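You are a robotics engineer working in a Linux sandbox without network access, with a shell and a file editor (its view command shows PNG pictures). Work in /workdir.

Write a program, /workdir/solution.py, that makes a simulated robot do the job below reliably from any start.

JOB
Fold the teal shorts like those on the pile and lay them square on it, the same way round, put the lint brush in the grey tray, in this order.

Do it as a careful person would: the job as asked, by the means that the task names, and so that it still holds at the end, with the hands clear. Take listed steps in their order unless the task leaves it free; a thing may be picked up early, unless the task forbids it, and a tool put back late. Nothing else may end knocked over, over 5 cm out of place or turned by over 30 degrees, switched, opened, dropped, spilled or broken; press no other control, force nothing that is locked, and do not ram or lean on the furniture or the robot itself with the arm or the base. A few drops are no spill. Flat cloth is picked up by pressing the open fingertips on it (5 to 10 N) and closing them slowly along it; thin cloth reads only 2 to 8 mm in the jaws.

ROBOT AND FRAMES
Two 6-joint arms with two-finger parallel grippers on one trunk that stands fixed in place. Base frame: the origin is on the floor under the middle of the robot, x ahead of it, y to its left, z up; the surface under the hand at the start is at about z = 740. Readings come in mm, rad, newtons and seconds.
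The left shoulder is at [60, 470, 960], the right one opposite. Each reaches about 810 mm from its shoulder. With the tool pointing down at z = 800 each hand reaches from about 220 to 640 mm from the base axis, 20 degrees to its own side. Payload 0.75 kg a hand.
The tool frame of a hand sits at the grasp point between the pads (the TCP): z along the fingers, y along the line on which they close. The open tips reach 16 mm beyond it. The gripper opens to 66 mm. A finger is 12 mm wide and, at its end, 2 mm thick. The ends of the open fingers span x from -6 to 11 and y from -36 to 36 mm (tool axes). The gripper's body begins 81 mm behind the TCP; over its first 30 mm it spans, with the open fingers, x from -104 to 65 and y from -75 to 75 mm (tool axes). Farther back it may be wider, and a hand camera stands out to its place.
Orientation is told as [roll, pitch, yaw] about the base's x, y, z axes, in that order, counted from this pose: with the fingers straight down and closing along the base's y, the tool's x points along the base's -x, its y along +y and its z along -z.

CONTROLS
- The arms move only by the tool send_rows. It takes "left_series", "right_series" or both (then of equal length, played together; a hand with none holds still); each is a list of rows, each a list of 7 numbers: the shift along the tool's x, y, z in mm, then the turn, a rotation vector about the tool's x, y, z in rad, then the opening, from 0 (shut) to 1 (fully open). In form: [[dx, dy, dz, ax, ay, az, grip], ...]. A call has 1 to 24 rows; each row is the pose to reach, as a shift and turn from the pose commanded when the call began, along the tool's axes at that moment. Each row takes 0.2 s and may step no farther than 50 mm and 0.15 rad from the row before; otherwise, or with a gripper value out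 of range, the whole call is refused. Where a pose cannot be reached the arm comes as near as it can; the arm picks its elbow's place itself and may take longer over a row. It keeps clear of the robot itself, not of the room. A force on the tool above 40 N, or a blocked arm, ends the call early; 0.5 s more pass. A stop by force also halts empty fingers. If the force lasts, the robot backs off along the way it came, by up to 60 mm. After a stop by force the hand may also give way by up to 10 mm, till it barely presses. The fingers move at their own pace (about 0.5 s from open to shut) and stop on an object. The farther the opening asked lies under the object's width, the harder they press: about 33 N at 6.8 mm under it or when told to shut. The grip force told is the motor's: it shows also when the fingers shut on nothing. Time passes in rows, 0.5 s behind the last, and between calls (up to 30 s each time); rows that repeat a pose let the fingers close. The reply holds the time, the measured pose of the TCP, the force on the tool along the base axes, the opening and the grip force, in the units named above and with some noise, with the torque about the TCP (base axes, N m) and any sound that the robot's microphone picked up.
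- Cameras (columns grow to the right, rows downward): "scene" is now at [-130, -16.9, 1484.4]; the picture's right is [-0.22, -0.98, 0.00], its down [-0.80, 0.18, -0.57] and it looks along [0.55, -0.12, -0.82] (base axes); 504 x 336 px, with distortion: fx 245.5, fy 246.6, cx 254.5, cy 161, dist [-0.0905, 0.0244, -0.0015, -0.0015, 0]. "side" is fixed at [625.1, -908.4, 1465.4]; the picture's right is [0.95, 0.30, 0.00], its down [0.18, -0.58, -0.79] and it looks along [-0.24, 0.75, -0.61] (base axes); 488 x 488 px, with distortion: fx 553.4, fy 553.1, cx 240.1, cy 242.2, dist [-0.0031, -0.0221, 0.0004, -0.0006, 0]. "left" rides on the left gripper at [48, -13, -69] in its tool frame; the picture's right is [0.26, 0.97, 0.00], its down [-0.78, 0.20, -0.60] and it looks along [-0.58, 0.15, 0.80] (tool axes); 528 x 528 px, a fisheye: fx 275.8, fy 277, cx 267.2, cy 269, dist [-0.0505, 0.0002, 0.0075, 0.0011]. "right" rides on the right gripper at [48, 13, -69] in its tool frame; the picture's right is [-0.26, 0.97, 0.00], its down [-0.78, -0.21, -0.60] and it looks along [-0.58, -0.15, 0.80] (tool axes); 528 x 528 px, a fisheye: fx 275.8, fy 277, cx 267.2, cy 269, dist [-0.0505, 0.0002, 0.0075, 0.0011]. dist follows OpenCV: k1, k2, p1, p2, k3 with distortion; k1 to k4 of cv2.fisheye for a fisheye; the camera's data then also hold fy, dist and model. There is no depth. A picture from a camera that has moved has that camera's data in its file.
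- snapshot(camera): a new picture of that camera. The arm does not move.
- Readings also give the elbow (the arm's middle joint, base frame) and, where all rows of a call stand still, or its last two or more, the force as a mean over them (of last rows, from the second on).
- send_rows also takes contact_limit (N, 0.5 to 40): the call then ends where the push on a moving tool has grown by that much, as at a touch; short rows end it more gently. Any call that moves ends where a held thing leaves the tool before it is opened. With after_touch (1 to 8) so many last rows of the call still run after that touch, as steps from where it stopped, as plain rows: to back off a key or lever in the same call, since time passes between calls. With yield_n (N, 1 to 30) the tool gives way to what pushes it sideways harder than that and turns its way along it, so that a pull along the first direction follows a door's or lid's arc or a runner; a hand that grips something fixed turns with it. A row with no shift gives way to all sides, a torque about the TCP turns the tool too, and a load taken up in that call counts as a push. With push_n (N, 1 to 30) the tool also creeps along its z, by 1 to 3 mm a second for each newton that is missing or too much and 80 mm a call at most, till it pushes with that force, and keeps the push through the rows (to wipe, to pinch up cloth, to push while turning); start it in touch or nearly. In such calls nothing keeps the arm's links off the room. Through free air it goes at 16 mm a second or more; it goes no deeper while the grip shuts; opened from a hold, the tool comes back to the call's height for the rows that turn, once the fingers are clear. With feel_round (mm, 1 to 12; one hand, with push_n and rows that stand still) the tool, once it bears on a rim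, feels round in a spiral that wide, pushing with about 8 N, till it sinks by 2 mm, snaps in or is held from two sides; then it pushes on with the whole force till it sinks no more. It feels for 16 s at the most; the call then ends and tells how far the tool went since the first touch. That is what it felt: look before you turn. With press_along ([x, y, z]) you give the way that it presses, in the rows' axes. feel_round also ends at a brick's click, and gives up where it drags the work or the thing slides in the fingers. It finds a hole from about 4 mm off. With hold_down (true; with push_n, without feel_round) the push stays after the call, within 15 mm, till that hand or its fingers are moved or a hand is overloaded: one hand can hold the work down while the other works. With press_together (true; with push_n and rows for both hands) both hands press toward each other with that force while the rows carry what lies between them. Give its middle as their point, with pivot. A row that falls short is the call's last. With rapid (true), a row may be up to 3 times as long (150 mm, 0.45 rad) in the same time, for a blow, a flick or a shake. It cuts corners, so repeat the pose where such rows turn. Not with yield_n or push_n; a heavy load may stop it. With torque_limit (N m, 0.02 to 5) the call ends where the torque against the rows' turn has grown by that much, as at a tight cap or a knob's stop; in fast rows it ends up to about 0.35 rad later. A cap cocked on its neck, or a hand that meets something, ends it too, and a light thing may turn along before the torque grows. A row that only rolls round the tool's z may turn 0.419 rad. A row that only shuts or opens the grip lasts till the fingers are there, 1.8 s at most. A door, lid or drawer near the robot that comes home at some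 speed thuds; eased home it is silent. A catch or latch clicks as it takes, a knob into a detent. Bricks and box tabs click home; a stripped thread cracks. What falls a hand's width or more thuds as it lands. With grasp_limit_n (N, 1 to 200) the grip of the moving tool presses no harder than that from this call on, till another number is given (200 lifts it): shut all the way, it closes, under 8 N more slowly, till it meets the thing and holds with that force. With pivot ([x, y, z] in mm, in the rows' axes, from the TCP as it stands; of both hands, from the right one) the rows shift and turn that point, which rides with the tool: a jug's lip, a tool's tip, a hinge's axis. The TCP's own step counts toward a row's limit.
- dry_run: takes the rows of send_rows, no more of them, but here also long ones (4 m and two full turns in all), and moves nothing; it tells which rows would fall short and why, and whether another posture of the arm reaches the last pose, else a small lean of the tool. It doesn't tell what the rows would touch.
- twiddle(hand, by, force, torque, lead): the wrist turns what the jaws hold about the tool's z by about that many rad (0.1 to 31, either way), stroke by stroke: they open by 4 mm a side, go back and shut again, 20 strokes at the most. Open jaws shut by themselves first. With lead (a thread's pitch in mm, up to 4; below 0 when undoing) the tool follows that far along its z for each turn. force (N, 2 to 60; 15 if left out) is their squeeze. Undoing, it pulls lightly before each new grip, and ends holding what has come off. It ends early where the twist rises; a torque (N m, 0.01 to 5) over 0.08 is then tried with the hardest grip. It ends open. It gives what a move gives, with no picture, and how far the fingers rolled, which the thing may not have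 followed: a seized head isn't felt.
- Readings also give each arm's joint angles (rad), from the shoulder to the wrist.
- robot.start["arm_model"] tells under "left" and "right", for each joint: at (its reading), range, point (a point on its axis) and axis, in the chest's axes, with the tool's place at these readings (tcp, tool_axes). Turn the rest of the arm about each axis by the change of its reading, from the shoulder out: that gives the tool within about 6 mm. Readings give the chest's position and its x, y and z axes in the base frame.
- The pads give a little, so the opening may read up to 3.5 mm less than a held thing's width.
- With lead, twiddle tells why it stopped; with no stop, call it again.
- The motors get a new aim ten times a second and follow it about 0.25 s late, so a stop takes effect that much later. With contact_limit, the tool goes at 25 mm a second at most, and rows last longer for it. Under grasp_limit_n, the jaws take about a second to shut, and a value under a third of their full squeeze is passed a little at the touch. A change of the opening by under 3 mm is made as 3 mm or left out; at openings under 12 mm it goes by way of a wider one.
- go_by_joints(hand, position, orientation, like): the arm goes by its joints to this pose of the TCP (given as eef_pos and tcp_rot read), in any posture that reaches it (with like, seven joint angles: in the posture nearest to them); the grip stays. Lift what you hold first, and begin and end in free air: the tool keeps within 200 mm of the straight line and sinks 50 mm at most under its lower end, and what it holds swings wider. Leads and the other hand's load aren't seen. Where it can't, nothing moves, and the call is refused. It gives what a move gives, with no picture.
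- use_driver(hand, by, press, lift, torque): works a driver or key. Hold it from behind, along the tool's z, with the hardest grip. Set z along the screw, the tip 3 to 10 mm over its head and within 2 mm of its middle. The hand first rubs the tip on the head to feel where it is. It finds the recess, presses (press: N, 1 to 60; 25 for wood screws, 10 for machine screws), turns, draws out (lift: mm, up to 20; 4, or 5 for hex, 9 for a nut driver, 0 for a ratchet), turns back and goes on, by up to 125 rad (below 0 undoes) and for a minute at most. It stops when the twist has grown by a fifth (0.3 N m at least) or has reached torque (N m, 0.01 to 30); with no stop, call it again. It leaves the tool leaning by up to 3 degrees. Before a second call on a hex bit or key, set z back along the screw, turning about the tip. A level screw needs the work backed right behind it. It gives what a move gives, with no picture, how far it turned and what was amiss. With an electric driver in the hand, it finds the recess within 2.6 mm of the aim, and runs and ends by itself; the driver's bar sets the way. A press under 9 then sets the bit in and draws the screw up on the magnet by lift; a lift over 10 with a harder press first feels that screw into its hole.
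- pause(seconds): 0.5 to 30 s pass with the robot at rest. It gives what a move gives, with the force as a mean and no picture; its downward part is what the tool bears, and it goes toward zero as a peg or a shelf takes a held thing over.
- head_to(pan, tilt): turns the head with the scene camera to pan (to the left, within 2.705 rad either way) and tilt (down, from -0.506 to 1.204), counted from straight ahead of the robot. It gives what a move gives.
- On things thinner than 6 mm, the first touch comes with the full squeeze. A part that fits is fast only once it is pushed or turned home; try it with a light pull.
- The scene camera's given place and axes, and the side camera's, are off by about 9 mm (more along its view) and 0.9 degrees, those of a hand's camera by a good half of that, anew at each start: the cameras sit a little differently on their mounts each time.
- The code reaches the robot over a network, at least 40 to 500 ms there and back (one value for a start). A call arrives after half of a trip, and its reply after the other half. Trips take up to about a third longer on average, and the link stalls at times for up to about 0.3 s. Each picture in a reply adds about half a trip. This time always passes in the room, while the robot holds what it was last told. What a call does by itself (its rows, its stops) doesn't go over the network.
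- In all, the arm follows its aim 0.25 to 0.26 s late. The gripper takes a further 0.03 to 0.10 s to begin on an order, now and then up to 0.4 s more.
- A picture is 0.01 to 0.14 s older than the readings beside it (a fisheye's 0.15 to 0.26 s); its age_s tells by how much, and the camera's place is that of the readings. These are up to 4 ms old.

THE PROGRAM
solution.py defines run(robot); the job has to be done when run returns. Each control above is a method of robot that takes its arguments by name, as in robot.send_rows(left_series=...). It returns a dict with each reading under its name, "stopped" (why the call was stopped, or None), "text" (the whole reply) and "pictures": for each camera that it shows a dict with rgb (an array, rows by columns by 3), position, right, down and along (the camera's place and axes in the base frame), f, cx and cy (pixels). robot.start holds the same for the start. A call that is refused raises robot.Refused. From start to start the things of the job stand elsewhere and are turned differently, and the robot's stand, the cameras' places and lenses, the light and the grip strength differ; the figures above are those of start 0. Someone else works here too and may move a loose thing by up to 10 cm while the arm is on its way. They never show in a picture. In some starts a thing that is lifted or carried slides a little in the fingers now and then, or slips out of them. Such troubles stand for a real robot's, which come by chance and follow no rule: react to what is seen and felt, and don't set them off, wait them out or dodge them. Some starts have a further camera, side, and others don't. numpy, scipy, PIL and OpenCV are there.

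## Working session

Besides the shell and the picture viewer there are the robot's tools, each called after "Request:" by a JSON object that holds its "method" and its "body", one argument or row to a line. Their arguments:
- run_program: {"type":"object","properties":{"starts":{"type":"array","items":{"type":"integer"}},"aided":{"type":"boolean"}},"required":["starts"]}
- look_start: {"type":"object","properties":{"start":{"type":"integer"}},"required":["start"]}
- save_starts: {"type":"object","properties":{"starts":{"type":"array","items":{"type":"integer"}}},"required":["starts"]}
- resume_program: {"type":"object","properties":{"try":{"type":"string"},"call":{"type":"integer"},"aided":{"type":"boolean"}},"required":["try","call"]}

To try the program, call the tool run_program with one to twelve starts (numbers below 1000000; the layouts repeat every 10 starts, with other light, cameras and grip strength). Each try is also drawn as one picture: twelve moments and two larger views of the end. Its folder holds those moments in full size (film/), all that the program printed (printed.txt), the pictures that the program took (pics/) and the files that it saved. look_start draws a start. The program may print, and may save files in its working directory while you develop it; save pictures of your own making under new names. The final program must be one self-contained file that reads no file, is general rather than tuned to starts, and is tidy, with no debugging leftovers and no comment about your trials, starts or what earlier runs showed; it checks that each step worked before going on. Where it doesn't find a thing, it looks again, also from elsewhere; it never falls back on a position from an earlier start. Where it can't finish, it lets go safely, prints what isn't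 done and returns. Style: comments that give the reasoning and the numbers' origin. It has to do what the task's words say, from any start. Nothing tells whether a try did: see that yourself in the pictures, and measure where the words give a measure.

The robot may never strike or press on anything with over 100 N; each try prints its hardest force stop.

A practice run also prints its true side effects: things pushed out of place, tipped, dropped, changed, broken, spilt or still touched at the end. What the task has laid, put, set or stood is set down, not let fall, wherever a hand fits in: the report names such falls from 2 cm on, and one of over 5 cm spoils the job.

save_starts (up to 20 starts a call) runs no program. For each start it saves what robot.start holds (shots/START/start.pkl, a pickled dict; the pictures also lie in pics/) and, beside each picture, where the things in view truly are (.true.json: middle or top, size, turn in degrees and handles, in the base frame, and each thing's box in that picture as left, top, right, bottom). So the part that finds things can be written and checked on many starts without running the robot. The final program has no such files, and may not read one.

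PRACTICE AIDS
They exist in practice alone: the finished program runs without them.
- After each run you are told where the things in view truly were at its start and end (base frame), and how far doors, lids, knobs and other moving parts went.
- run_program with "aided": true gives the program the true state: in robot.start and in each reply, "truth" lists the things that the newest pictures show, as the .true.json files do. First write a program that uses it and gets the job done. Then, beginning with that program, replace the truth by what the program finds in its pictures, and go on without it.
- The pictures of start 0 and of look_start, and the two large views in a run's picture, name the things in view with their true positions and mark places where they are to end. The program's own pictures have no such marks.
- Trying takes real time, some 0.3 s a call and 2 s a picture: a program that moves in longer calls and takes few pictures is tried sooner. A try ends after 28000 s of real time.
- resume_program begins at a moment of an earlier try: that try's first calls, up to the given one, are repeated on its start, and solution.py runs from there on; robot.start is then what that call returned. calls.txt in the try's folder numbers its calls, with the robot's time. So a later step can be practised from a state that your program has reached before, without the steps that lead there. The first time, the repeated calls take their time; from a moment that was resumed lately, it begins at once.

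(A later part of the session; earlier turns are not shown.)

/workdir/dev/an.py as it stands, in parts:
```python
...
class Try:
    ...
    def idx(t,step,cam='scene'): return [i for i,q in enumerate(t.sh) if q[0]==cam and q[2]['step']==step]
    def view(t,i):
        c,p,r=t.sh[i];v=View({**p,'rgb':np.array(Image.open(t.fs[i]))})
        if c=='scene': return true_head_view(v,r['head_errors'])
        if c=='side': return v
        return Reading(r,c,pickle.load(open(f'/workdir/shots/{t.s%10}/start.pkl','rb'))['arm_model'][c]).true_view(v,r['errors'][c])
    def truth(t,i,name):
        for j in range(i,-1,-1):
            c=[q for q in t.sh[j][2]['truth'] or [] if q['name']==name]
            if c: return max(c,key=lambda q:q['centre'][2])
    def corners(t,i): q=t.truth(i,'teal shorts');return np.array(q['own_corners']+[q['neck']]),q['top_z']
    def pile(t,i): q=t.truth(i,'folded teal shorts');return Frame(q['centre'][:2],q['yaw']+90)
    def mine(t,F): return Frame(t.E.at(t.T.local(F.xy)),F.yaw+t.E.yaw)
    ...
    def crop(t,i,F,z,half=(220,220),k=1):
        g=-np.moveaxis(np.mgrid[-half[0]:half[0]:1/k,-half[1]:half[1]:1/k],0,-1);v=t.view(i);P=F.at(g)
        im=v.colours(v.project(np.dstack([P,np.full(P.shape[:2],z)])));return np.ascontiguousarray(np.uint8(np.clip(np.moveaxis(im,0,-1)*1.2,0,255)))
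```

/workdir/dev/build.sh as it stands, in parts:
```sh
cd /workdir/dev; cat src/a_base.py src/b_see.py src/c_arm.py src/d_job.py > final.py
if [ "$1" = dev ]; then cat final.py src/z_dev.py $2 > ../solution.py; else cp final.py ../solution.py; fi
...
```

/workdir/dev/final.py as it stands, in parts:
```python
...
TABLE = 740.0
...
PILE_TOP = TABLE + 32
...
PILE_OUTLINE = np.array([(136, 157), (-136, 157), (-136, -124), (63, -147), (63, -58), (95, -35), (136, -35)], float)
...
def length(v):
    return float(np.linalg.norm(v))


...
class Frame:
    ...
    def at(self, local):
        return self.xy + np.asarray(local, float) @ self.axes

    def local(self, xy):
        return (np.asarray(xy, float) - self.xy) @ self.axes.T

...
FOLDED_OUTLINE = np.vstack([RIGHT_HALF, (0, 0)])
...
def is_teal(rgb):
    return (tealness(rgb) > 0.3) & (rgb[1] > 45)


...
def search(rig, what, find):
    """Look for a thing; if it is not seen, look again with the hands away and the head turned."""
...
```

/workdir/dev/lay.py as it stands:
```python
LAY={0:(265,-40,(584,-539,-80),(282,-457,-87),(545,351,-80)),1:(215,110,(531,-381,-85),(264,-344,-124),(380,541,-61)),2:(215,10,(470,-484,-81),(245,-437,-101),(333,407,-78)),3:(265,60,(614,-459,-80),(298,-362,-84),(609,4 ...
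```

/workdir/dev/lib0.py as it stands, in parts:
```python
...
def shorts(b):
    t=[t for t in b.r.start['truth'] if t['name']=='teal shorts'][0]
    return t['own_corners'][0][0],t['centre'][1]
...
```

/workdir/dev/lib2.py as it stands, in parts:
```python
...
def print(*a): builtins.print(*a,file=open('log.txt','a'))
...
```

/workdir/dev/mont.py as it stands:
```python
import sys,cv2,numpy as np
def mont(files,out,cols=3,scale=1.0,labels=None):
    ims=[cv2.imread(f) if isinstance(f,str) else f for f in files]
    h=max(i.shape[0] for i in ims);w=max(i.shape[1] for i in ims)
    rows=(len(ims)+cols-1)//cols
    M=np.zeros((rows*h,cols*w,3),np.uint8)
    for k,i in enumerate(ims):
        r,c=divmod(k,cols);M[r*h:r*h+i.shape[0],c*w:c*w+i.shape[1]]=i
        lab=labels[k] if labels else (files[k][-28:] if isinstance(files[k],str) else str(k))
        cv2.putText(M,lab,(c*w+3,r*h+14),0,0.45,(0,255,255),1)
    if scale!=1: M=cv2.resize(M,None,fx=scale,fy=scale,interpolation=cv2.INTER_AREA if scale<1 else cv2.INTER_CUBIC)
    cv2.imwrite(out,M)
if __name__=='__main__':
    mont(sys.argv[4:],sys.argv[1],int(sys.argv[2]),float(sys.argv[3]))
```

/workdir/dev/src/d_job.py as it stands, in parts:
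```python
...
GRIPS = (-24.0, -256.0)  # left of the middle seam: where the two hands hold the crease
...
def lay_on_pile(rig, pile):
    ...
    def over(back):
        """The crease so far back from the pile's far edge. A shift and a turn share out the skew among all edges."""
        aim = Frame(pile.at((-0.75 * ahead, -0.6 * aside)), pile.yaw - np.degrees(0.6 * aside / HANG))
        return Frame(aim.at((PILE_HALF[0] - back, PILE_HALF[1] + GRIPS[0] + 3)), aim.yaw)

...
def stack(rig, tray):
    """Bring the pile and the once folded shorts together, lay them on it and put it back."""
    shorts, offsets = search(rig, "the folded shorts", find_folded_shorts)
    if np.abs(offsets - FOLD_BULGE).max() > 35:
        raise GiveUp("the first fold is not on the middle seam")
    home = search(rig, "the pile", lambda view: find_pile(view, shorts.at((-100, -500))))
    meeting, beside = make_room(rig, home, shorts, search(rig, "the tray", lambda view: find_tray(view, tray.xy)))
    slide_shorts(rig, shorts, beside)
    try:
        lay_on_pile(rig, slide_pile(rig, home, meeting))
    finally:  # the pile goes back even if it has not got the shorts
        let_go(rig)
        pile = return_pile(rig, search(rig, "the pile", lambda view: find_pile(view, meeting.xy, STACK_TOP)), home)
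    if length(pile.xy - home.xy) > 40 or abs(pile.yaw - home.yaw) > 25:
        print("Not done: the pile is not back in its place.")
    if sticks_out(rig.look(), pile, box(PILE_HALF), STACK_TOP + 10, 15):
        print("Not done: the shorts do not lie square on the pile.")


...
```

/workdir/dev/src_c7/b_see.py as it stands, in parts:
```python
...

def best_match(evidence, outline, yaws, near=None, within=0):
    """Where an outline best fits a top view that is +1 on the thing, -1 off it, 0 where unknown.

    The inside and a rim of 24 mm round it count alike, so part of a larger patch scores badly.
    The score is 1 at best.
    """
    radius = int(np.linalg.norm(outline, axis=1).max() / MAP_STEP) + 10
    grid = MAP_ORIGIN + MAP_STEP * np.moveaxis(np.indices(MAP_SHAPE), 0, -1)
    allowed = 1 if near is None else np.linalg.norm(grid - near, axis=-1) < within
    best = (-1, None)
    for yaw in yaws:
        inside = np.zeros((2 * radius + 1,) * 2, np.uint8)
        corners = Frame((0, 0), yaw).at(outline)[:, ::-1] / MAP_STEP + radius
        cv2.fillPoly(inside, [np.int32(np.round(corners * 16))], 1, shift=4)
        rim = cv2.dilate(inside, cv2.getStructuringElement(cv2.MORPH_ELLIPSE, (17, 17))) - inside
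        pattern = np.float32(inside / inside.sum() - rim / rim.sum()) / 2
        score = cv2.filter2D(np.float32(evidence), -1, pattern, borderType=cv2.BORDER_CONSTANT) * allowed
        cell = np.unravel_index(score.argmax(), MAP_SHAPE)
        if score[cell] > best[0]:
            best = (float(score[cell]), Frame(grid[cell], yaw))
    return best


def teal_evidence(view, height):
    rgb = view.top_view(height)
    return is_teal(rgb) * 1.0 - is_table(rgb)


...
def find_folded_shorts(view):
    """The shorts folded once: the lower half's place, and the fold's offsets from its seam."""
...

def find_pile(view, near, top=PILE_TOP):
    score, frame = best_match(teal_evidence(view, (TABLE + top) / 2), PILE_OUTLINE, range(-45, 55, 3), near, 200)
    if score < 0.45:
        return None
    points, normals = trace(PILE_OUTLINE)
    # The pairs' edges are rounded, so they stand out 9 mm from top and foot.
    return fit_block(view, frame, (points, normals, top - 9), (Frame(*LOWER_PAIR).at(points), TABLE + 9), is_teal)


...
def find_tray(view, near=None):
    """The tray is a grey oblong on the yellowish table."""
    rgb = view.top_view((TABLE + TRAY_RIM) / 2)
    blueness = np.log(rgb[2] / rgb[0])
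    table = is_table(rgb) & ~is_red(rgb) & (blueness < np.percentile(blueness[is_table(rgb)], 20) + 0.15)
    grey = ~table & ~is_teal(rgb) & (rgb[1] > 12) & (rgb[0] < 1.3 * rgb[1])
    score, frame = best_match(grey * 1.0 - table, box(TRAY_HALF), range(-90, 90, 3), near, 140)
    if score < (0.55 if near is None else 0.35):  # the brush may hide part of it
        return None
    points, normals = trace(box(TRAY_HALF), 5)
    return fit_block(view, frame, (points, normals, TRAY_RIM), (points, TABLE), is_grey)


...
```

View /tmp/a.png

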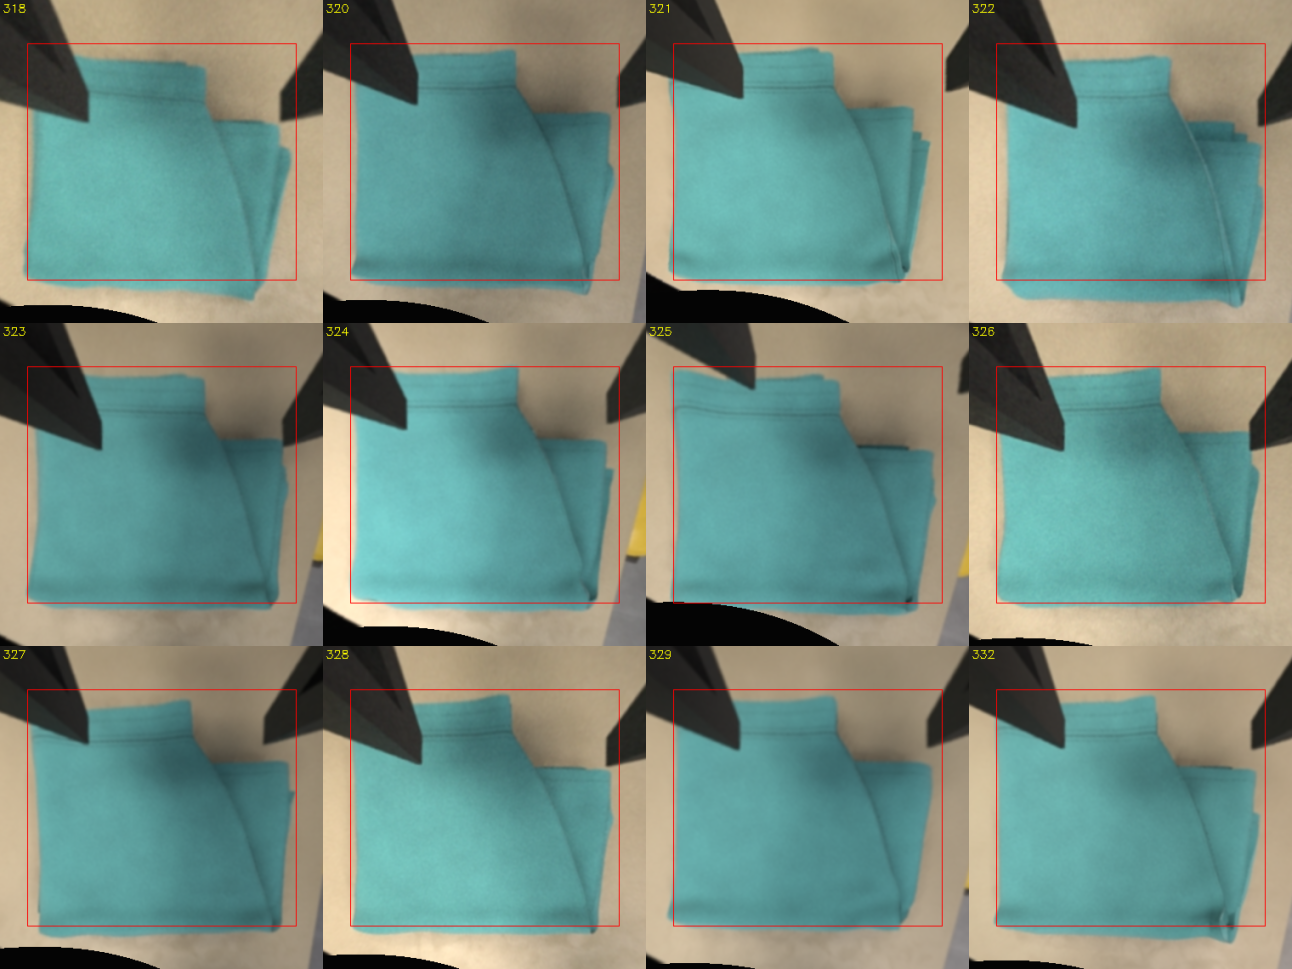

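```bash
cd /workdir/dev; cat > q15.py <<'EOF'
from an import *
import re
rows=[]
for d in sorted(sum([glob.glob(f'/workdir/runs/{r}_start*') for r in sys.argv[1:]],[])):
    s=int(d.split("start")[1]);t=Try(d[14:17],s)
    w=[x for x in t.log if x.startswith('WAIST')]
    if not w or (s==318 and d[14:17]=='031'): continue
    a=np.array(re.search(r'\[(.*?)\]',w[0]).group(1).split(),float);yaw=float(w[0].split()[-1])
    n=len(t.sh)-1;C,top=t.corners(n);P=t.pile(n);L=P.local(C[:,:2]);c=P.local(t.truth(n,'teal shorts')['centre'][:2])
    # edges in the last hand picture
    far=near=nearR=left=np.nan
    if t.sh[n][0]=='right':
        im=t.crop(n,t.mine(P),790,(200,200),1).astype(float)+4;m=is_teal(np.moveaxis(im,-1,0))
        col=lambda y:np.nonzero(m[:,200-y])[0]
        far=200-np.median([col(y).min() for y in range(-10,20)]);near=200-np.median([col(y).max() for y in range(-20,20)]);nearR=200-np.max([col(y).max() for y in range(-125,-80) if len(col(y))])
        left=200-np.median([np.nonzero(m[200-x])[0].min() for x in range(-120,-80)])
    est=-(471-L[2,0]-L[1,0])/2-4
    rows.append([*a,yaw,L[2,0],L[4,0],est,far,near,nearR,L[4,1],L[1,1],left,*c]);print(d[14:17],s,np.round(rows[-1]))
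R=np.array(rows);R=R[~np.isnan(R).any(1)]
names='Rw.x neck.x nearEst farPic nearPic nearRPic neck.y Rh.y leftPic cx cy'.split()
A=np.column_stack([np.ones(len(R)),R[:,:3]])
np.set_printoptions(precision=2)
print(R[:,:3].mean(0),R[:,:3].std(0))
for k,nm in enumerate(names):
    y=R[:,3+k];b=np.linalg.lstsq(A,y,rcond=None)[0];print(nm,'mean %.1f sd %.1f'%(y.mean(),y.std()),b[1:],'res %.1f'%(y-A@b).std())
EOF
python3 q15.py 028 030 031 033
```

```text
028 220 [   2.    1.   -1.  143.  133. -147.  127. -145. -148.  153. -162.  153.  -23.   20.]
028 221 [  -1.    8.    0.  149.  136. -129.  128. -138. -141.  156. -141.  146.  -18.   19.]
028 222 [   1.   -7.   -1.  140.  128. -158.  122. -150. -151.  154. -152.  151.  -32.   21.]
028 223 [  -2.   -3.   -1.  137.  129. -143.  121. -144. -145.  147. -151.  152.  -27.   18.]
028 224 [  -2.    8.   -1.  149.  137. -139.  132. -141. -140.  149. -154.  150.  -19.   17.]
028 225 [   2.   10.   -0.  140.  132. -136.  126. -142. -145.  156. -132.  156.  -21.   25.]
028 226 [   1.    1.   -1.  131.  125. -149.  125. -146. -151.  158. -153.  154.  -28.   19.]
028 227 [   2.   -5.   -1.  147.  127. -132.  129. -142. -146.  155. -147.  147.  -22.   20.]
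028 229 [   4.   -2.   -1.  141.  130. -137.  125. -144. -147.  155. -150.  151.  -22.   21.]
030 228 [  -1.   -0.   -1.  135.  130. -144.  118. -148. -148.  156. -146.  152.  -24.   20.]
030 300 [   1.    1.    0.  150.  127. -140.  133. -148. -154.  169. -158.  150.  -25.   21.]
030 301 [   3.    1.   -1.  148.  133. -131.  128. -143. -144.  158. -146.  153.  -18.   21.]
030 302 [   7.    4.   -0.  145.  129. -154.  128. -150. -153.  157. -169.  151.  -25.   16.]
030 303 [  -6.   -7.   -0.  145.  135. -139.  128. -141. -146.  145. -167.  144.  -20.   11.]
030 304 [  -2.  -10.   -1.  148.  137. -138.  130. -136. -138.  149. -148.  145.  -16.   19.]
030 305 [   2.    6.   -0.  148.  135. -129.  128. -142. -141.  155. -141.  152.  -17.   21.]
030 306 [  -4.   -5.   -1.  139.  131. -140.  124. -145. -146.  150. -149.  152.  -21.   20.]
030 307 [  -1.   -6.   -1.  139.  131. -142.  120. -146. -148.  151. -161.  145.  -24.   16.]
030 309 [   4.    5.   -1.  153.  136. -139.  136. -149. -146.  151. -152.  159.  -21.   24.]
031 307 [   2.    4.   -0.  135.  130. -150.  122. -148. -156.  160. -157.  151.  -26.   20.]
031 310 [   2.   -6.   -1.  133.  134. -149.  125. -145. -147.  152. -162.  150.  -23.   17.]
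031 311 [  -3.    2.    0.  151.  143. -135.  131. -135. -139.  154. -158.  151.  -13.   18.]
031 312 [   2.    0.   -1.  144.  132. -136.  125. -150. -147.  157. -147.  157.  -24.   23.]
031 313 [   3.    5.   -0.  145.  137. -133.  129. -143. -144.  156. -144.  155.  -19.   22.]
031 314 [   3.    9.    0.  147.  135. -136.  129. -142. -144.  158. -154.  151.  -18.   18.]
031 315 [   6.    5.   -0.  141.  130. -138.  122. -151. -152.  154. -158.  145.  -25.   15.]
031 316 [  -1.   16.    0.  144.  128. -136.  125. -143. -145.  155. -155.  150.  -19.   15.]
031 317 [   0.    5.   -0.  138.  129. -155.  125. -146. -152.  155. -166.  148.  -27.   15.]
031 319 [   2.   -2.   -0.  134.  134. -147.  128. -143. -146.  153. -162.  148.  -23.   17.]
033 318 [  -4.    7.   -1.  130.  133. -150.  116. -149. -161.  138. -147.  158.  -26.   21.]
033 320 [   1.    7.    0.  143.  135. -137.  126. -147. -153.  152. -155.  150.  -22.   16.]
033 321 [  -1.   -4.   -1.  147.  136. -130.  131. -143. -141.  163. -134.  161.  -16.   28.]
033 322 [   0.    2.   -1.  137.  126. -158.  119. -162. -168.  147. -163.  144.  -36.   12.]
033 323 [  -2.   -3.   -2.  141.  135. -140.  125. -144. -145.  142. -150.  152.  -20.   17.]
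033 324 [   2.    7.   -0.  146.  137. -138.  131. -146. -146.  156. -154.  154.  -17.   17.]
033 325 [   3.    2.   -0.  143.  131. -145.  126. -149. -151.  155. -158.  156.  -24.   20.]
033 326 [   1.   13.   -0.  144.  130. -134.  131. -141. -138.  158. -150.  154.  -17.   18.]
033 327 [   3.    8.   -0.  137.  122. -140.  119. -146. -144.  159. -156.  142.  -26.   16.]
033 328 [  -2.    1.   -0.  135.  129. -147.  126. -145. -146.  157. -158.  150.  -25.   17.]
033 329 [  -1.  -10.   -1.  138.  136. -143.  125. -142. -142.  156. -154.  157.  -18.   25.]
033 332 [   1.    2.   -0.  139.  132. -145.  125. -149. -156.  159. -159.  152.  -25.   20.]
[ 0.67  1.68 -0.54] [2.66 6.04 0.47]
Rw.x mean 141.9 sd 5.6 [ 0.11 -0.05  3.81] res 5.3
neck.x mean 132.1 sd 4.0 [-0.43 -0.11  2.27] res 3.8
nearEst mean -141.2 sd 7.5 [-0.26  0.13  3.27] res 7.2
farPic mean 126.0 sd 4.2 [ 0.14 -0.16  4.43] res 3.9
nearPic mean -145.1 sd 4.6 [-0.7  -0.18  4.65] res 3.9
nearRPic mean -147.3 sd 6.0 [-0.44 -0.08  2.04] res 5.9
neck.y mean 154.1 sd 5.3 [ 0.83 -0.16  4.47] res 4.4
Rh.y mean -153.2 sd 8.1 [-0.19  0.63 -8.64] res 7.4
leftPic mean 151.2 sd 4.3 [ 0.16  0.25 -4.01] res 4.0
cx mean -22.3 sd 4.5 [-0.42 -0.05  3.72] res 4.1
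cy mean 18.9 sd 3.4 [ 0.32  0.02 -2.58] res 3.1
```

```bash
cd /workdir/dev; for r in 033_start328 031_start315 031_start311 031_start307; do echo == $r; sed -n '/> return_pile/,$p' ../runs/$r/log.txt | grep -E "^(>|<|!) (carry_brush|find_brush|brush_lies|set_down)|B\(" | sed 's/SH .*top[0-9]*//' | cut -c1-110 | awk '!/< find_brush/||1' | uniq | head -48; done
```

```text
== 033_start328
< find_brush F(287,-401,-68.4)
   #40  B(285,-400,751,-69,t0) T(408,530,-26) P(513,-350,-7) P(506,-344,-10)
< find_brush F(287,-401,-68.5)
   #42  B(285,-400,751,-69,t0) T(408,530,-26)
< find_brush F(287,-401,-68.5)
> carry_brush  right F(287,-401,-68.5) F(340,0,180.0) 740.0
< find_brush F(285,-400,-68.7)
< brush_lies_at True
> set_down  right ([320.   0. 745.],[[-1.  0.  0.]
< set_down True
< carry_brush None
   #50  B(344,-3,751,180,t0) T(408,530,-26)
< find_brush F(339,-6,-178.2)
> carry_brush  left F(339,-6,-178.2) F(403,527,-205.1) 744.0
< find_brush F(343,-8,-179.3)
< brush_lies_at False
< find_brush None
< carry_brush None
   #55  B(382,-70,751,179,t0) T(408,530,-26)
< find_brush F(380,-71,-180.0)
> carry_brush  right F(380,-71,-180.0) F(340,0,180.0) 740.0
< find_brush F(379,-68,178.2)
< brush_lies_at True
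> set_down  right ([320.   0. 745.],[[-1.  0.  0.]
< set_down True
< carry_brush None
   #59  B(344,-3,751,-179,t0) T(408,530,-26)
< find_brush F(340,-4,-178.8)
> carry_brush  left F(340,-4,-178.8) F(405,527,-205.9) 744.0
< find_brush F(344,-7,-180.0)
< brush_lies_at True
> set_down  left ([386.9 535.3 749. ],[[-0.9  0.4  0. ]
< set_down True
< carry_brush None
   #63  B(416,526,755,154,t0) T(408,530,-26)
< find_brush F(411,524,156.1)
== 031_start315
< find_brush F(294,-539,-88.1)
   #39  B(288,-540,751,-90,t0) T(560,508,30) P(506,-402,17) P(500,-400,15)
< find_brush F(294,-539,-87.8)
> carry_brush  right F(294,-539,-87.8) F(340,0,180.0) 740.0
< find_brush F(292,-540,-90.0)
< brush_lies_at True
> set_down  right ([320.   0. 745.],[[-1.  0.  0.]
< set_down True
< carry_brush None
   #43  B(338,-1,751,-180,t0) T(560,508,30) P(506,-402,17) P(500,-400,15)
< find_brush F(338,-3,-179.3)
   #44  B(338,-1,751,-180,t0) T(560,508,30)
< find_brush F(338,-3,-179.5)
   #46  B(338,-1,751,-180,t0) T(560,508,30)
< find_brush F(338,-3,-179.5)
> carry_brush  left F(338,-3,-179.5) F(563,506,-149.4) 744.0
< find_brush F(342,-4,-179.6)
< brush_lies_at False
< find_brush None
< carry_brush None
   #55  B(332,-70,751,175,t0) T(560,508,30)
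< find_brush F(333,-71,176.6)
> carry_brush  left F(333,-71,176.6) F(562,506,210.6) 744.0
< find_brush F(336,-72,175.8)
< brush_lies_at True
> set_down  left ([545.2 496.2 749. ],[[-0.8 -0.5  0.1]
< set_down True
< carry_brush None
   #59  B(568,508,755,-150,t0) T(560,508,30)
< find_brush F(573,507,-148.9)
== 031_start311
< find_brush F(262,-348,-121.3)
   #38  B(261,-344,751,-122,t0) T(380,541,29) P(521,-366,10) P(514,-363,7)
< find_brush F(262,-349,-121.2)
> carry_brush  right F(262,-349,-121.2) F(340,0,180.0) 740.0
< find_brush F(253,-347,-122.1)
< brush_lies_at True
< carry_brush None
   #46  B(263,-362,751,-137,t0) T(380,541,29) P(521,-366,10) P(514,-363,7)
< find_brush F(262,-366,-136.4)
> carry_brush  right F(262,-366,-136.4) F(340,0,180.0) 740.0
< find_brush F(254,-364,-136.7)
< brush_lies_at True
> set_down  right ([320.   0. 745.],[[-0.9  0.  -0.4]
< set_down True
< carry_brush None
   #50  B(346,-1,751,179,t0) T(380,541,29) P(521,-366,10) P(514,-363,7)
< find_brush F(345,-4,179.4)
> carry_brush  left F(345,-4,179.4) F(377,529,208.2) 744.0
< find_brush F(336,-7,179.3)
< brush_lies_at True
> set_down  left ([359.1 520.  749. ],[[-0.9 -0.5  0. ]
< set_down True
< carry_brush None
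   #54  B(387,537,755,-151,t0) T(380,541,29) P(521,-366,10) P(514,-363,7)
< find_brush F(390,528,-150.4)
== 031_start307
< find_brush F(296,-540,-88.2)
   #38  B(282,-540,751,-88,t0) T(441,556,-14) P(441,-374,7) P(435,-370,4)
< find_brush F(295,-541,-86.5)
   #40  B(282,-540,751,-88,t0) T(441,556,-14)
< find_brush F(295,-541,-86.5)
   #42  B(282,-540,751,-88,t0) T(441,556,-14)
< find_brush F(295,-541,-86.6)
> carry_brush  right F(295,-541,-86.6) F(340,0,180.0) 740.0
< find_brush F(291,-539,-88.3)
< brush_lies_at True
> set_down  right ([320.   0. 745.],[[-1.  0.  0.]
< set_down True
< carry_brush None
   #50  B(336,-5,751,180,t0) T(441,556,-14)
< find_brush F(341,-3,-179.6)
> carry_brush  left F(341,-3,-179.6) F(440,559,-193.1) 744.0
< find_brush F(341,-6,-179.1)
< brush_lies_at False
< find_brush None
< carry_brush None
   #55  B(322,-63,751,179,t0) T(441,556,-14)
< find_brush F(326,-60,-179.5)
> carry_brush  left F(326,-60,-179.5) F(440,559,-192.9) 744.0
< find_brush F(328,-64,-180.0)
< brush_lies_at True
> set_down  left ([420.5 563.  749. ],[[-1.   0.2  0.1]
< set_down True
< carry_brush None
   #59  B(445,554,755,166,t0) T(441,556,-14)
< find_brush F(446,558,167.7)
```

```bash
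cd /workdir/dev; cp -r src src_c8; python3 - <<'EOF'
p='src/b_see.py'; s=open(p).read()
s=s.replace('''def best_match(evidence, outline, yaws, near=None, within=0):''','''def best_match(evidence, outline, yaws, centre=None, ring=None):''')
s=s.replace('''    The score is 1 at best.
''','''    The score is 1 at best. `ring` is the least and the greatest distance from `centre` to try.
''')
s=s.replace('''    allowed = 1 if near is None else np.linalg.norm(grid - near, axis=-1) < within
''','''    allowed = 1 if centre is None else np.digitize(np.linalg.norm(grid - centre, axis=-1), ring) == 1
''')
s=s.replace('''def find_pile(view, near, top=PILE_TOP):
    score, frame = best_match(teal_evidence(view, (TABLE + top) / 2), PILE_OUTLINE, range(-45, 55, 3), near, 200)''','''def find_pile(view, centre, top=PILE_TOP, ring=(0, 200)):
    score, frame = best_match(teal_evidence(view, (TABLE + top) / 2), PILE_OUTLINE, range(-45, 55, 3), centre, ring)''')
s=s.replace("range(-90, 90, 3), near, 140)","range(-90, 90, 3), near, (0, 140))")
open(p,'w').write(s)
p='src/d_job.py'; s=open(p).read()
s=s.replace('''    home = search(rig, "the pile", lambda view: find_pile(view, shorts.at((-100, -500))))
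''','''    middle = shorts.at(FOLDED_OUTLINE.mean(0))  # the pile is the teal thing that is not here
    home = search(rig, "the pile", lambda view: find_pile(view, middle, ring=(250, np.inf)))
''')
s=s.replace("PILE_HALF[1] + GRIPS[0] + 3)","PILE_HALF[1] + GRIPS[0] + 5)")
open(p,'w').write(s)
EOF
sh build.sh; cat > q16.py <<'EOF'
from an import *
import re
print(FOLDED_OUTLINE.mean(0))
for d in sorted(sum([glob.glob(f'/workdir/runs/{r}_start*') for r in sys.argv[1:]],[])):
    s=int(d.split("start")[1]);t=Try(d[14:17],s)
    i=t.idx('fold_lengthwise')[-1]+2
    if t.sh[i][0]!='scene': i+=1
    v=t.view(i);sh,_=find_folded_shorts(v)
    p=find_pile(v,sh.at(FOLDED_OUTLINE.mean(0)),ring=(250,np.inf));old=[x for x in t.log if x.startswith('< find_pile')][0]
    print(s,old,p.xy,round(p.yaw,1),round(length(p.xy-sh.at(FOLDED_OUTLINE.mean(0)))),find_tray(v,find_tray(v).xy).xy)
EOF
python3 q16.py 031 033
```

```text
1198 final.py
[-222. -170.]
307 < find_pile F(639,-405,3.0) [ 639. -405.] 3.0 365 [440. 559.]
310 < find_pile F(582,-541,9.7) [ 582. -541.] 9.7 414 [545. 347.]
311 < find_pile F(531,-388,5.0) [ 531. -388.] 5.0 337 [377. 529.]
312 < find_pile F(478,-484,8.6) [ 478. -484.] 8.6 347 [339. 404.]
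313 < find_pile F(619,-461,10.3) [ 619. -461.] 10.3 371 [609. 455.]
314 < find_pile F(576,-420,10.2) [ 576. -420.] 10.2 373 [467. 525.]
315 < find_pile F(643,-442,12.1) [ 643. -442.] 12.1 357 [562. 506.]
316 < find_pile F(509,-434,-4.9) [ 509. -434.] -4.9 333 [547. 489.]
317 < find_pile F(633,-402,2.9) [ 633. -402.] 2.9 363 [438. 560.]
318 < find_pile F(578,-387,-8.1) [ 578. -387.] -8.1 340 [399. 523.]
319 < find_pile F(574,-497,12.6) [ 574. -497.] 12.6 360 [374. 450.]
318 < find_pile F(578,-386,-8.1) [ 578. -386.] -8.1 343 [399. 523.]
320 < find_pile F(583,-544,9.5) [ 583. -544.] 9.5 412 [557. 355.]
321 < find_pile F(526,-392,4.7) [ 526. -392.] 4.7 329 [384. 524.]
322 < find_pile F(471,-486,8.9) [ 471. -486.] 8.9 340 [329. 410.]
323 < find_pile F(614,-461,10.4) [ 614. -461.] 10.4 360 [600. 456.]
324 < find_pile F(570,-418,10.2) [ 570. -418.] 10.2 373 [463. 524.]
325 < find_pile F(644,-444,12.1) [ 644. -444.] 12.1 356 [566. 503.]
326 < find_pile F(507,-435,-5.2) [ 507. -435.] -5.2 337 [557. 492.]
327 < find_pile F(636,-396,3.2) [ 636. -396.] 3.2 366 [440. 564.]
328 < find_pile F(576,-380,-8.1) [ 576. -380.] -8.1 341 [404. 527.]
329 < find_pile F(571,-498,12.1) [ 571. -498.] 12.1 364 [386. 447.]
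332 < find_pile F(479,-485,8.5) [ 479. -485.] 8.5 344 [343. 401.]
```

Request:
{"method": "run_program", "body": {
  "starts": [400,401,402,403,404,405,406,407,408,409,410,412],
  "aided": false
}}

```text
start 400: the program ran to its end; ended at 365 s after 182 calls; force stops 0; side effects: none; picture: runs/034_start400/film.png
truly, at the start (base frame, mm): teal shorts middle [503.0, -40.0, 743.0], its own corners (two of the hem, then the upper outer ends) [[265.0, 277.0, 746.0], [265.0, -357.0, 746.0], [744.0, -239.0, 747.0], [744.0, 154.0, 751.0]], the middle of its top edge [745.0, -40.0, 742.0], 100% lying open; lint brush middle [282.0, -457.0, 751.0], turned -87.0 degrees; spare tray top [545.0, 351.0, 744.0], turned -80.0 degrees; grey tray middle [545.0, 351.0, 754.0], turned -80.0 degrees
truly, at the end (base frame, mm): teal shorts middle [545.0, -518.0, 781.0], its own corners (two of the hem, then the upper outer ends) [[615.0, -679.0, 773.0], [650.0, -675.0, 779.0], [717.0, -539.0, 775.0], [706.0, -540.0, 791.0]], the middle of its top edge [674.0, -354.0, 791.0], 32% lying open; lint brush middle [552.0, 347.0, 755.0], turned -171.0 degrees; spare tray top [545.0, 351.0, 744.0], turned -80.0 degrees; folded teal shorts middle [574.0, -536.0, 764.0], turned -80.0 degrees; folded teal shorts middle [568.0, -533.0, 748.0], turned -83.0 degrees; red cartridge middle [120.0, 890.0, 781.0], turned 0.0 degrees

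start 401: the program ran to its end; ended at 258 s after 176 calls; force stops 0; side effects: none; picture: runs/034_start401/film.png
truly, at the start (base frame, mm): teal shorts middle [453.0, 110.0, 743.0], its own corners (two of the hem, then the upper outer ends) [[215.0, 427.0, 746.0], [215.0, -207.0, 746.0], [694.0, -89.0, 747.0], [694.0, 304.0, 751.0]], the middle of its top edge [695.0, 110.0, 742.0], 100% lying open; lint brush middle [264.0, -344.0, 751.0], turned -124.0 degrees; spare tray top [380.0, 541.0, 744.0], turned -61.0 degrees; grey tray middle [380.0, 541.0, 754.0], turned -61.0 degrees; folded teal shorts middle [531.0, -381.0, 764.0], turned -85.0 degrees; folded teal shorts middle [524.0, -376.0, 748.0], turned -88.0 degrees
truly, at the end (base frame, mm): teal shorts middle [507.0, -350.0, 781.0], its own corners (two of the hem, then the upper outer ends) [[582.0, -507.0, 775.0], [620.0, -496.0, 778.0], [673.0, -374.0, 774.0], [665.0, -380.0, 798.0]], the middle of its top edge [634.0, -191.0, 793.0], 32% lying open; lint brush middle [385.0, 537.0, 755.0], turned -150.0 degrees; spare tray top [380.0, 540.0, 744.0], turned -61.0 degrees; grey tray middle [380.0, 540.0, 754.0], turned -61.0 degrees; folded teal shorts middle [530.0, -368.0, 764.0], turned -80.0 degrees; folded teal shorts middle [523.0, -365.0, 748.0], turned -83.0 degrees

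start 402: the program ran to its end; ended at 348 s after 199 calls; force stops 0; side effects: none; picture: runs/034_start402/film.png
truly, at the start (base frame, mm): teal shorts middle [453.0, 10.0, 743.0], its own corners (two of the hem, then the upper outer ends) [[215.0, 327.0, 746.0], [215.0, -307.0, 746.0], [694.0, -189.0, 747.0], [694.0, 204.0, 751.0]], the middle of its top edge [695.0, 10.0, 742.0], 100% lying open; lint brush middle [245.0, -437.0, 751.0], turned -101.0 degrees; spare tray top [333.0, 407.0, 744.0], turned -78.0 degrees; grey tray middle [333.0, 407.0, 754.0], turned -78.0 degrees
truly, at the end (base frame, mm): teal shorts middle [444.0, -481.0, 780.0], its own corners (two of the hem, then the upper outer ends) [[479.0, -644.0, 772.0], [552.0, -634.0, 778.0], [622.0, -495.0, 775.0], [611.0, -500.0, 801.0]], the middle of its top edge [573.0, -314.0, 793.0], 33% lying open; lint brush middle [337.0, 413.0, 755.0], turned -168.0 degrees; spare tray top [333.0, 407.0, 744.0], turned -78.0 degrees; grey tray middle [333.0, 407.0, 754.0], turned -78.0 degrees; folded teal shorts middle [485.0, -492.0, 764.0], turned -77.0 degrees; folded teal shorts middle [478.0, -489.0, 748.0], turned -80.0 degrees; flow valve middle [60.0, 790.0, 761.0], turned 0.0 degrees; flow valve middle [10.0, 790.0, 761.0], turned 0.0 degrees; valve block middle [10.0, 790.0, 747.0], turned 0.0 degrees

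start 403: the program ran to its end; ended at 295 s after 189 calls; force stops 0; side effects: none; picture: runs/034_start403/film.png
truly, at the start (base frame, mm): teal shorts middle [503.0, 60.0, 743.0], its own corners (two of the hem, then the upper outer ends) [[265.0, 377.0, 746.0], [265.0, -257.0, 746.0], [744.0, -139.0, 747.0], [744.0, 254.0, 751.0]], the middle of its top edge [745.0, 60.0, 742.0], 100% lying open; lint brush middle [298.0, -362.0, 751.0], turned -84.0 degrees; spare tray top [609.0, 457.0, 744.0], turned -57.0 degrees
truly, at the end (base frame, mm): teal shorts middle [569.0, -438.0, 781.0], its own corners (two of the hem, then the upper outer ends) [[635.0, -583.0, 773.0], [690.0, -577.0, 777.0], [738.0, -446.0, 775.0], [734.0, -462.0, 787.0]], the middle of its top edge [691.0, -272.0, 792.0], 32% lying open; lint brush middle [616.0, 457.0, 755.0], turned -146.0 degrees; spare tray top [609.0, 457.0, 744.0], turned -57.0 degrees; folded teal shorts middle [599.0, -454.0, 764.0], turned -77.0 degrees; folded teal shorts middle [592.0, -450.0, 748.0], turned -80.0 degrees; grey tray middle [609.0, 457.0, 754.0], turned -57.0 degrees; valve block middle [60.0, 840.0, 747.0], turned 0.0 degrees

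start 404: the program ran to its end; ended at 364 s after 195 calls; force stops 0; side effects: none; picture: runs/034_start404/film.png
truly, at the start (base frame, mm): teal shorts middle [453.0, 110.0, 743.0], its own corners (two of the hem, then the upper outer ends) [[215.0, 427.0, 746.0], [215.0, -207.0, 746.0], [694.0, -89.0, 747.0], [694.0, 304.0, 751.0]], the middle of its top edge [695.0, 110.0, 742.0], 100% lying open; lint brush middle [282.0, -419.0, 751.0], turned -90.0 degrees; spare tray top [467.0, 529.0, 744.0], turned -90.0 degrees
truly, at the end (base frame, mm): teal shorts middle [530.0, -396.0, 781.0], its own corners (two of the hem, then the upper outer ends) [[608.0, -549.0, 773.0], [654.0, -539.0, 779.0], [698.0, -408.0, 775.0], [690.0, -423.0, 786.0]], the middle of its top edge [650.0, -233.0, 791.0], 32% lying open; lint brush middle [479.0, 530.0, 755.0], turned -180.0 degrees; spare tray top [467.0, 529.0, 744.0], turned -90.0 degrees; grey tray middle [467.0, 529.0, 754.0], turned -90.0 degrees; folded teal shorts middle [555.0, -417.0, 764.0], turned -78.0 degrees; folded teal shorts middle [548.0, -414.0, 748.0], turned -80.0 degrees

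start 405: the program ran to its end; ended at 381 s after 216 calls; force stops 0; side effects: none; picture: runs/034_start405/film.png
truly, at the start (base frame, mm): teal shorts middle [503.0, 60.0, 743.0], its own corners (two of the hem, then the upper outer ends) [[265.0, 377.0, 746.0], [265.0, -257.0, 746.0], [745.0, -138.0, 747.0], [744.0, 255.0, 751.0]], the middle of its top edge [745.0, 60.0, 742.0], 100% lying open; lint brush middle [354.0, -441.0, 751.0], turned -128.0 degrees; spare tray top [559.0, 508.0, 744.0], turned -60.0 degrees; grey tray middle [559.0, 508.0, 754.0], turned -60.0 degrees
truly, at the end (base frame, mm): teal shorts middle [597.0, -431.0, 781.0], its own corners (two of the hem, then the upper outer ends) [[664.0, -599.0, 766.0], [717.0, -580.0, 776.0], [768.0, -443.0, 776.0], [763.0, -438.0, 791.0]], the middle of its top edge [715.0, -256.0, 786.0], 33% lying open; lint brush middle [567.0, 506.0, 755.0], turned -149.0 degrees; spare tray top [559.0, 508.0, 744.0], turned -60.0 degrees; grey tray middle [559.0, 508.0, 754.0], turned -60.0 degrees

start 406: the program ran to its end; ended at 283 s after 190 calls; force stops 0; side effects: none; picture: runs/034_start406/film.png
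truly, at the start (base frame, mm): teal shorts middle [453.0, 60.0, 743.0], its own corners (two of the hem, then the upper outer ends) [[215.0, 377.0, 746.0], [215.0, -257.0, 746.0], [695.0, -138.0, 747.0], [694.0, 255.0, 751.0]], the middle of its top edge [695.0, 60.0, 742.0], 100% lying open; lint brush middle [250.0, -435.0, 751.0], turned -86.0 degrees; spare tray top [540.0, 490.0, 744.0], turned -68.0 degrees; grey tray middle [540.0, 490.0, 754.0], turned -68.0 degrees
truly, at the end (base frame, mm): teal shorts middle [464.0, -416.0, 781.0], its own corners (two of the hem, then the upper outer ends) [[500.0, -578.0, 773.0], [529.0, -595.0, 783.0], [631.0, -451.0, 776.0], [620.0, -469.0, 786.0]], the middle of its top edge [616.0, -274.0, 793.0], 32% lying open; lint brush middle [543.0, 488.0, 755.0], turned -157.0 degrees; spare tray top [540.0, 490.0, 744.0], turned -68.0 degrees; folded teal shorts middle [488.0, -435.0, 764.0], turned -90.0 degrees; folded teal shorts middle [482.0, -430.0, 748.0], turned -93.0 degrees; grey tray middle [540.0, 490.0, 754.0], turned -68.0 degrees

start 407: the program ran to its end; ended at 299 s after 200 calls; force stops 0; side effects: none; picture: runs/034_start407/film.png
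truly, at the start (base frame, mm): teal shorts middle [503.0, 110.0, 743.0], its own corners (two of the hem, then the upper outer ends) [[265.0, 427.0, 746.0], [265.0, -207.0, 746.0], [745.0, -88.0, 747.0], [744.0, 305.0, 751.0]], the middle of its top edge [745.0, 110.0, 742.0], 100% lying open; lint brush middle [388.0, -326.0, 751.0], turned -112.0 degrees; spare tray top [441.0, 556.0, 744.0], turned -104.0 degrees; grey tray middle [441.0, 556.0, 754.0], turned -104.0 degrees
truly, at the end (base frame, mm): teal shorts middle [594.0, -375.0, 781.0], its own corners (two of the hem, then the upper outer ends) [[638.0, -547.0, 765.0], [697.0, -538.0, 778.0], [764.0, -405.0, 775.0], [747.0, -418.0, 788.0]], the middle of its top edge [734.0, -225.0, 793.0], 33% lying open; lint brush middle [446.0, 553.0, 755.0], turned 165.0 degrees; spare tray top [441.0, 556.0, 744.0], turned -104.0 degrees; grey tray middle [441.0, 556.0, 754.0], turned -104.0 degrees; flow valve middle [110.0, 890.0, 761.0], turned 0.0 degrees

start 408: the program ran to its end; ended at 303 s after 209 calls; force stops 0; side effects: none; picture: runs/034_start408/film.png
truly, at the start (base frame, mm): teal shorts middle [453.0, 110.0, 743.0], its own corners (two of the hem, then the upper outer ends) [[215.0, 427.0, 746.0], [215.0, -207.0, 746.0], [694.0, -89.0, 747.0], [694.0, 304.0, 751.0]], the middle of its top edge [695.0, 110.0, 742.0], 100% lying open; lint brush middle [285.0, -400.0, 751.0], turned -69.0 degrees; spare tray top [408.0, 530.0, 744.0], turned -116.0 degrees; grey tray middle [408.0, 530.0, 754.0], turned -116.0 degrees
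truly, at the end (base frame, mm): teal shorts middle [553.0, -328.0, 781.0], its own corners (two of the hem, then the upper outer ends) [[575.0, -505.0, 773.0], [627.0, -497.0, 777.0], [713.0, -384.0, 774.0], [695.0, -401.0, 782.0]], the middle of its top edge [713.0, -208.0, 796.0], 33% lying open; lint brush middle [417.0, 524.0, 755.0], turned 155.0 degrees; spare tray top [408.0, 530.0, 744.0], turned -116.0 degrees; grey tray middle [408.0, 530.0, 754.0], turned -116.0 degrees

start 409: the program ran to its end; ended at 363 s after 213 calls; force stops 0; side effects: none; picture: runs/034_start409/film.png
truly, at the start (base frame, mm): teal shorts middle [453.0, 10.0, 743.0], its own corners (two of the hem, then the upper outer ends) [[215.0, 327.0, 746.0], [215.0, -307.0, 746.0], [694.0, -189.0, 747.0], [694.0, 204.0, 751.0]], the middle of its top edge [695.0, 10.0, 742.0], 100% lying open; lint brush middle [284.0, -496.0, 751.0], turned -77.0 degrees; spare tray top [377.0, 450.0, 744.0], turned -90.0 degrees; grey tray middle [377.0, 450.0, 754.0], turned -90.0 degrees
truly, at the end (base frame, mm): teal shorts middle [535.0, -473.0, 781.0], its own corners (two of the hem, then the upper outer ends) [[609.0, -609.0, 773.0], [657.0, -617.0, 772.0], [707.0, -488.0, 775.0], [694.0, -486.0, 791.0]], the middle of its top edge [652.0, -303.0, 788.0], 32% lying open; lint brush middle [390.0, 447.0, 755.0], turned 179.0 degrees; spare tray top [377.0, 450.0, 744.0], turned -90.0 degrees; grey tray middle [377.0, 450.0, 754.0], turned -90.0 degrees; folded teal shorts middle [557.0, -492.0, 764.0], turned -77.0 degrees; folded teal shorts middle [551.0, -490.0, 748.0], turned -79.0 degrees; flow valve middle [60.0, 790.0, 761.0], turned 0.0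 degrees; flow valve middle [10.0, 790.0, 761.0], turned 0.0 degrees; valve block middle [10.0, 790.0, 747.0], turned 0.0 degrees

start 410: the program ran to its end; ended at 268 s after 179 calls; force stops 0; side effects: none; picture: runs/034_start410/film.png
truly, at the start (base frame, mm): teal shorts middle [503.0, -40.0, 743.0], its own corners (two of the hem, then the upper outer ends) [[265.0, 277.0, 746.0], [265.0, -357.0, 746.0], [744.0, -239.0, 747.0], [744.0, 154.0, 751.0]], the middle of its top edge [745.0, -40.0, 742.0], 100% lying open; lint brush middle [282.0, -457.0, 751.0], turned -87.0 degrees; spare tray top [545.0, 351.0, 744.0], turned -80.0 degrees
truly, at the end (base frame, mm): teal shorts middle [553.0, -515.0, 781.0], its own corners (two of the hem, then the upper outer ends) [[628.0, -678.0, 774.0], [665.0, -664.0, 777.0], [723.0, -539.0, 774.0], [713.0, -543.0, 790.0]], the middle of its top edge [683.0, -355.0, 792.0], 32% lying open; lint brush middle [553.0, 348.0, 755.0], turned -173.0 degrees; spare tray top [544.0, 355.0, 744.0], turned -82.0 degrees; flow valve middle [60.0, 740.0, 761.0], turned 0.0 degrees; folded teal shorts middle [576.0, -537.0, 764.0], turned -80.0 degrees; valve block middle [60.0, 740.0, 747.0], turned 0.0 degrees; folded teal shorts middle [569.0, -534.0, 748.0], turned -82.0 degrees; red cartridge middle [120.0, 890.0, 781.0], turned 0.0 degrees; grey tray middle [544.0, 355.0, 754.0], turned -82.0 degrees; blue cartridge middle [70.0, 890.0, 781.0], turned 0.0 degrees

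start 412: the program ran to its end; ended at 347 s after 197 calls; force stops 0; side effects: none; picture: runs/034_start412/film.png
truly, at the start (base frame, mm): teal shorts middle [453.0, 10.0, 743.0], its own corners (two of the hem, then the upper outer ends) [[215.0, 327.0, 746.0], [215.0, -307.0, 746.0], [694.0, -189.0, 747.0], [694.0, 204.0, 751.0]], the middle of its top edge [695.0, 10.0, 742.0], 100% lying open; lint brush middle [245.0, -437.0, 751.0], turned -101.0 degrees; spare tray top [333.0, 407.0, 744.0], turned -78.0 degrees; grey tray middle [333.0, 407.0, 754.0], turned -78.0 degrees
truly, at the end (base frame, mm): teal shorts middle [443.0, -472.0, 781.0], its own corners (two of the hem, then the upper outer ends) [[511.0, -629.0, 773.0], [546.0, -629.0, 776.0], [613.0, -484.0, 776.0], [604.0, -504.0, 788.0]], the middle of its top edge [571.0, -311.0, 793.0], 32% lying open; lint brush middle [338.0, 407.0, 755.0], turned -168.0 degrees; spare tray top [333.0, 407.0, 744.0], turned -78.0 degrees; grey tray middle [333.0, 407.0, 754.0], turned -78.0 degrees; folded teal shorts middle [475.0, -487.0, 764.0], turned -78.0 degrees; folded teal shorts middle [468.0, -485.0, 748.0], turned -81.0 degrees; valve block middle [10.0, 790.0, 747.0], turned 0.0 degrees
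```

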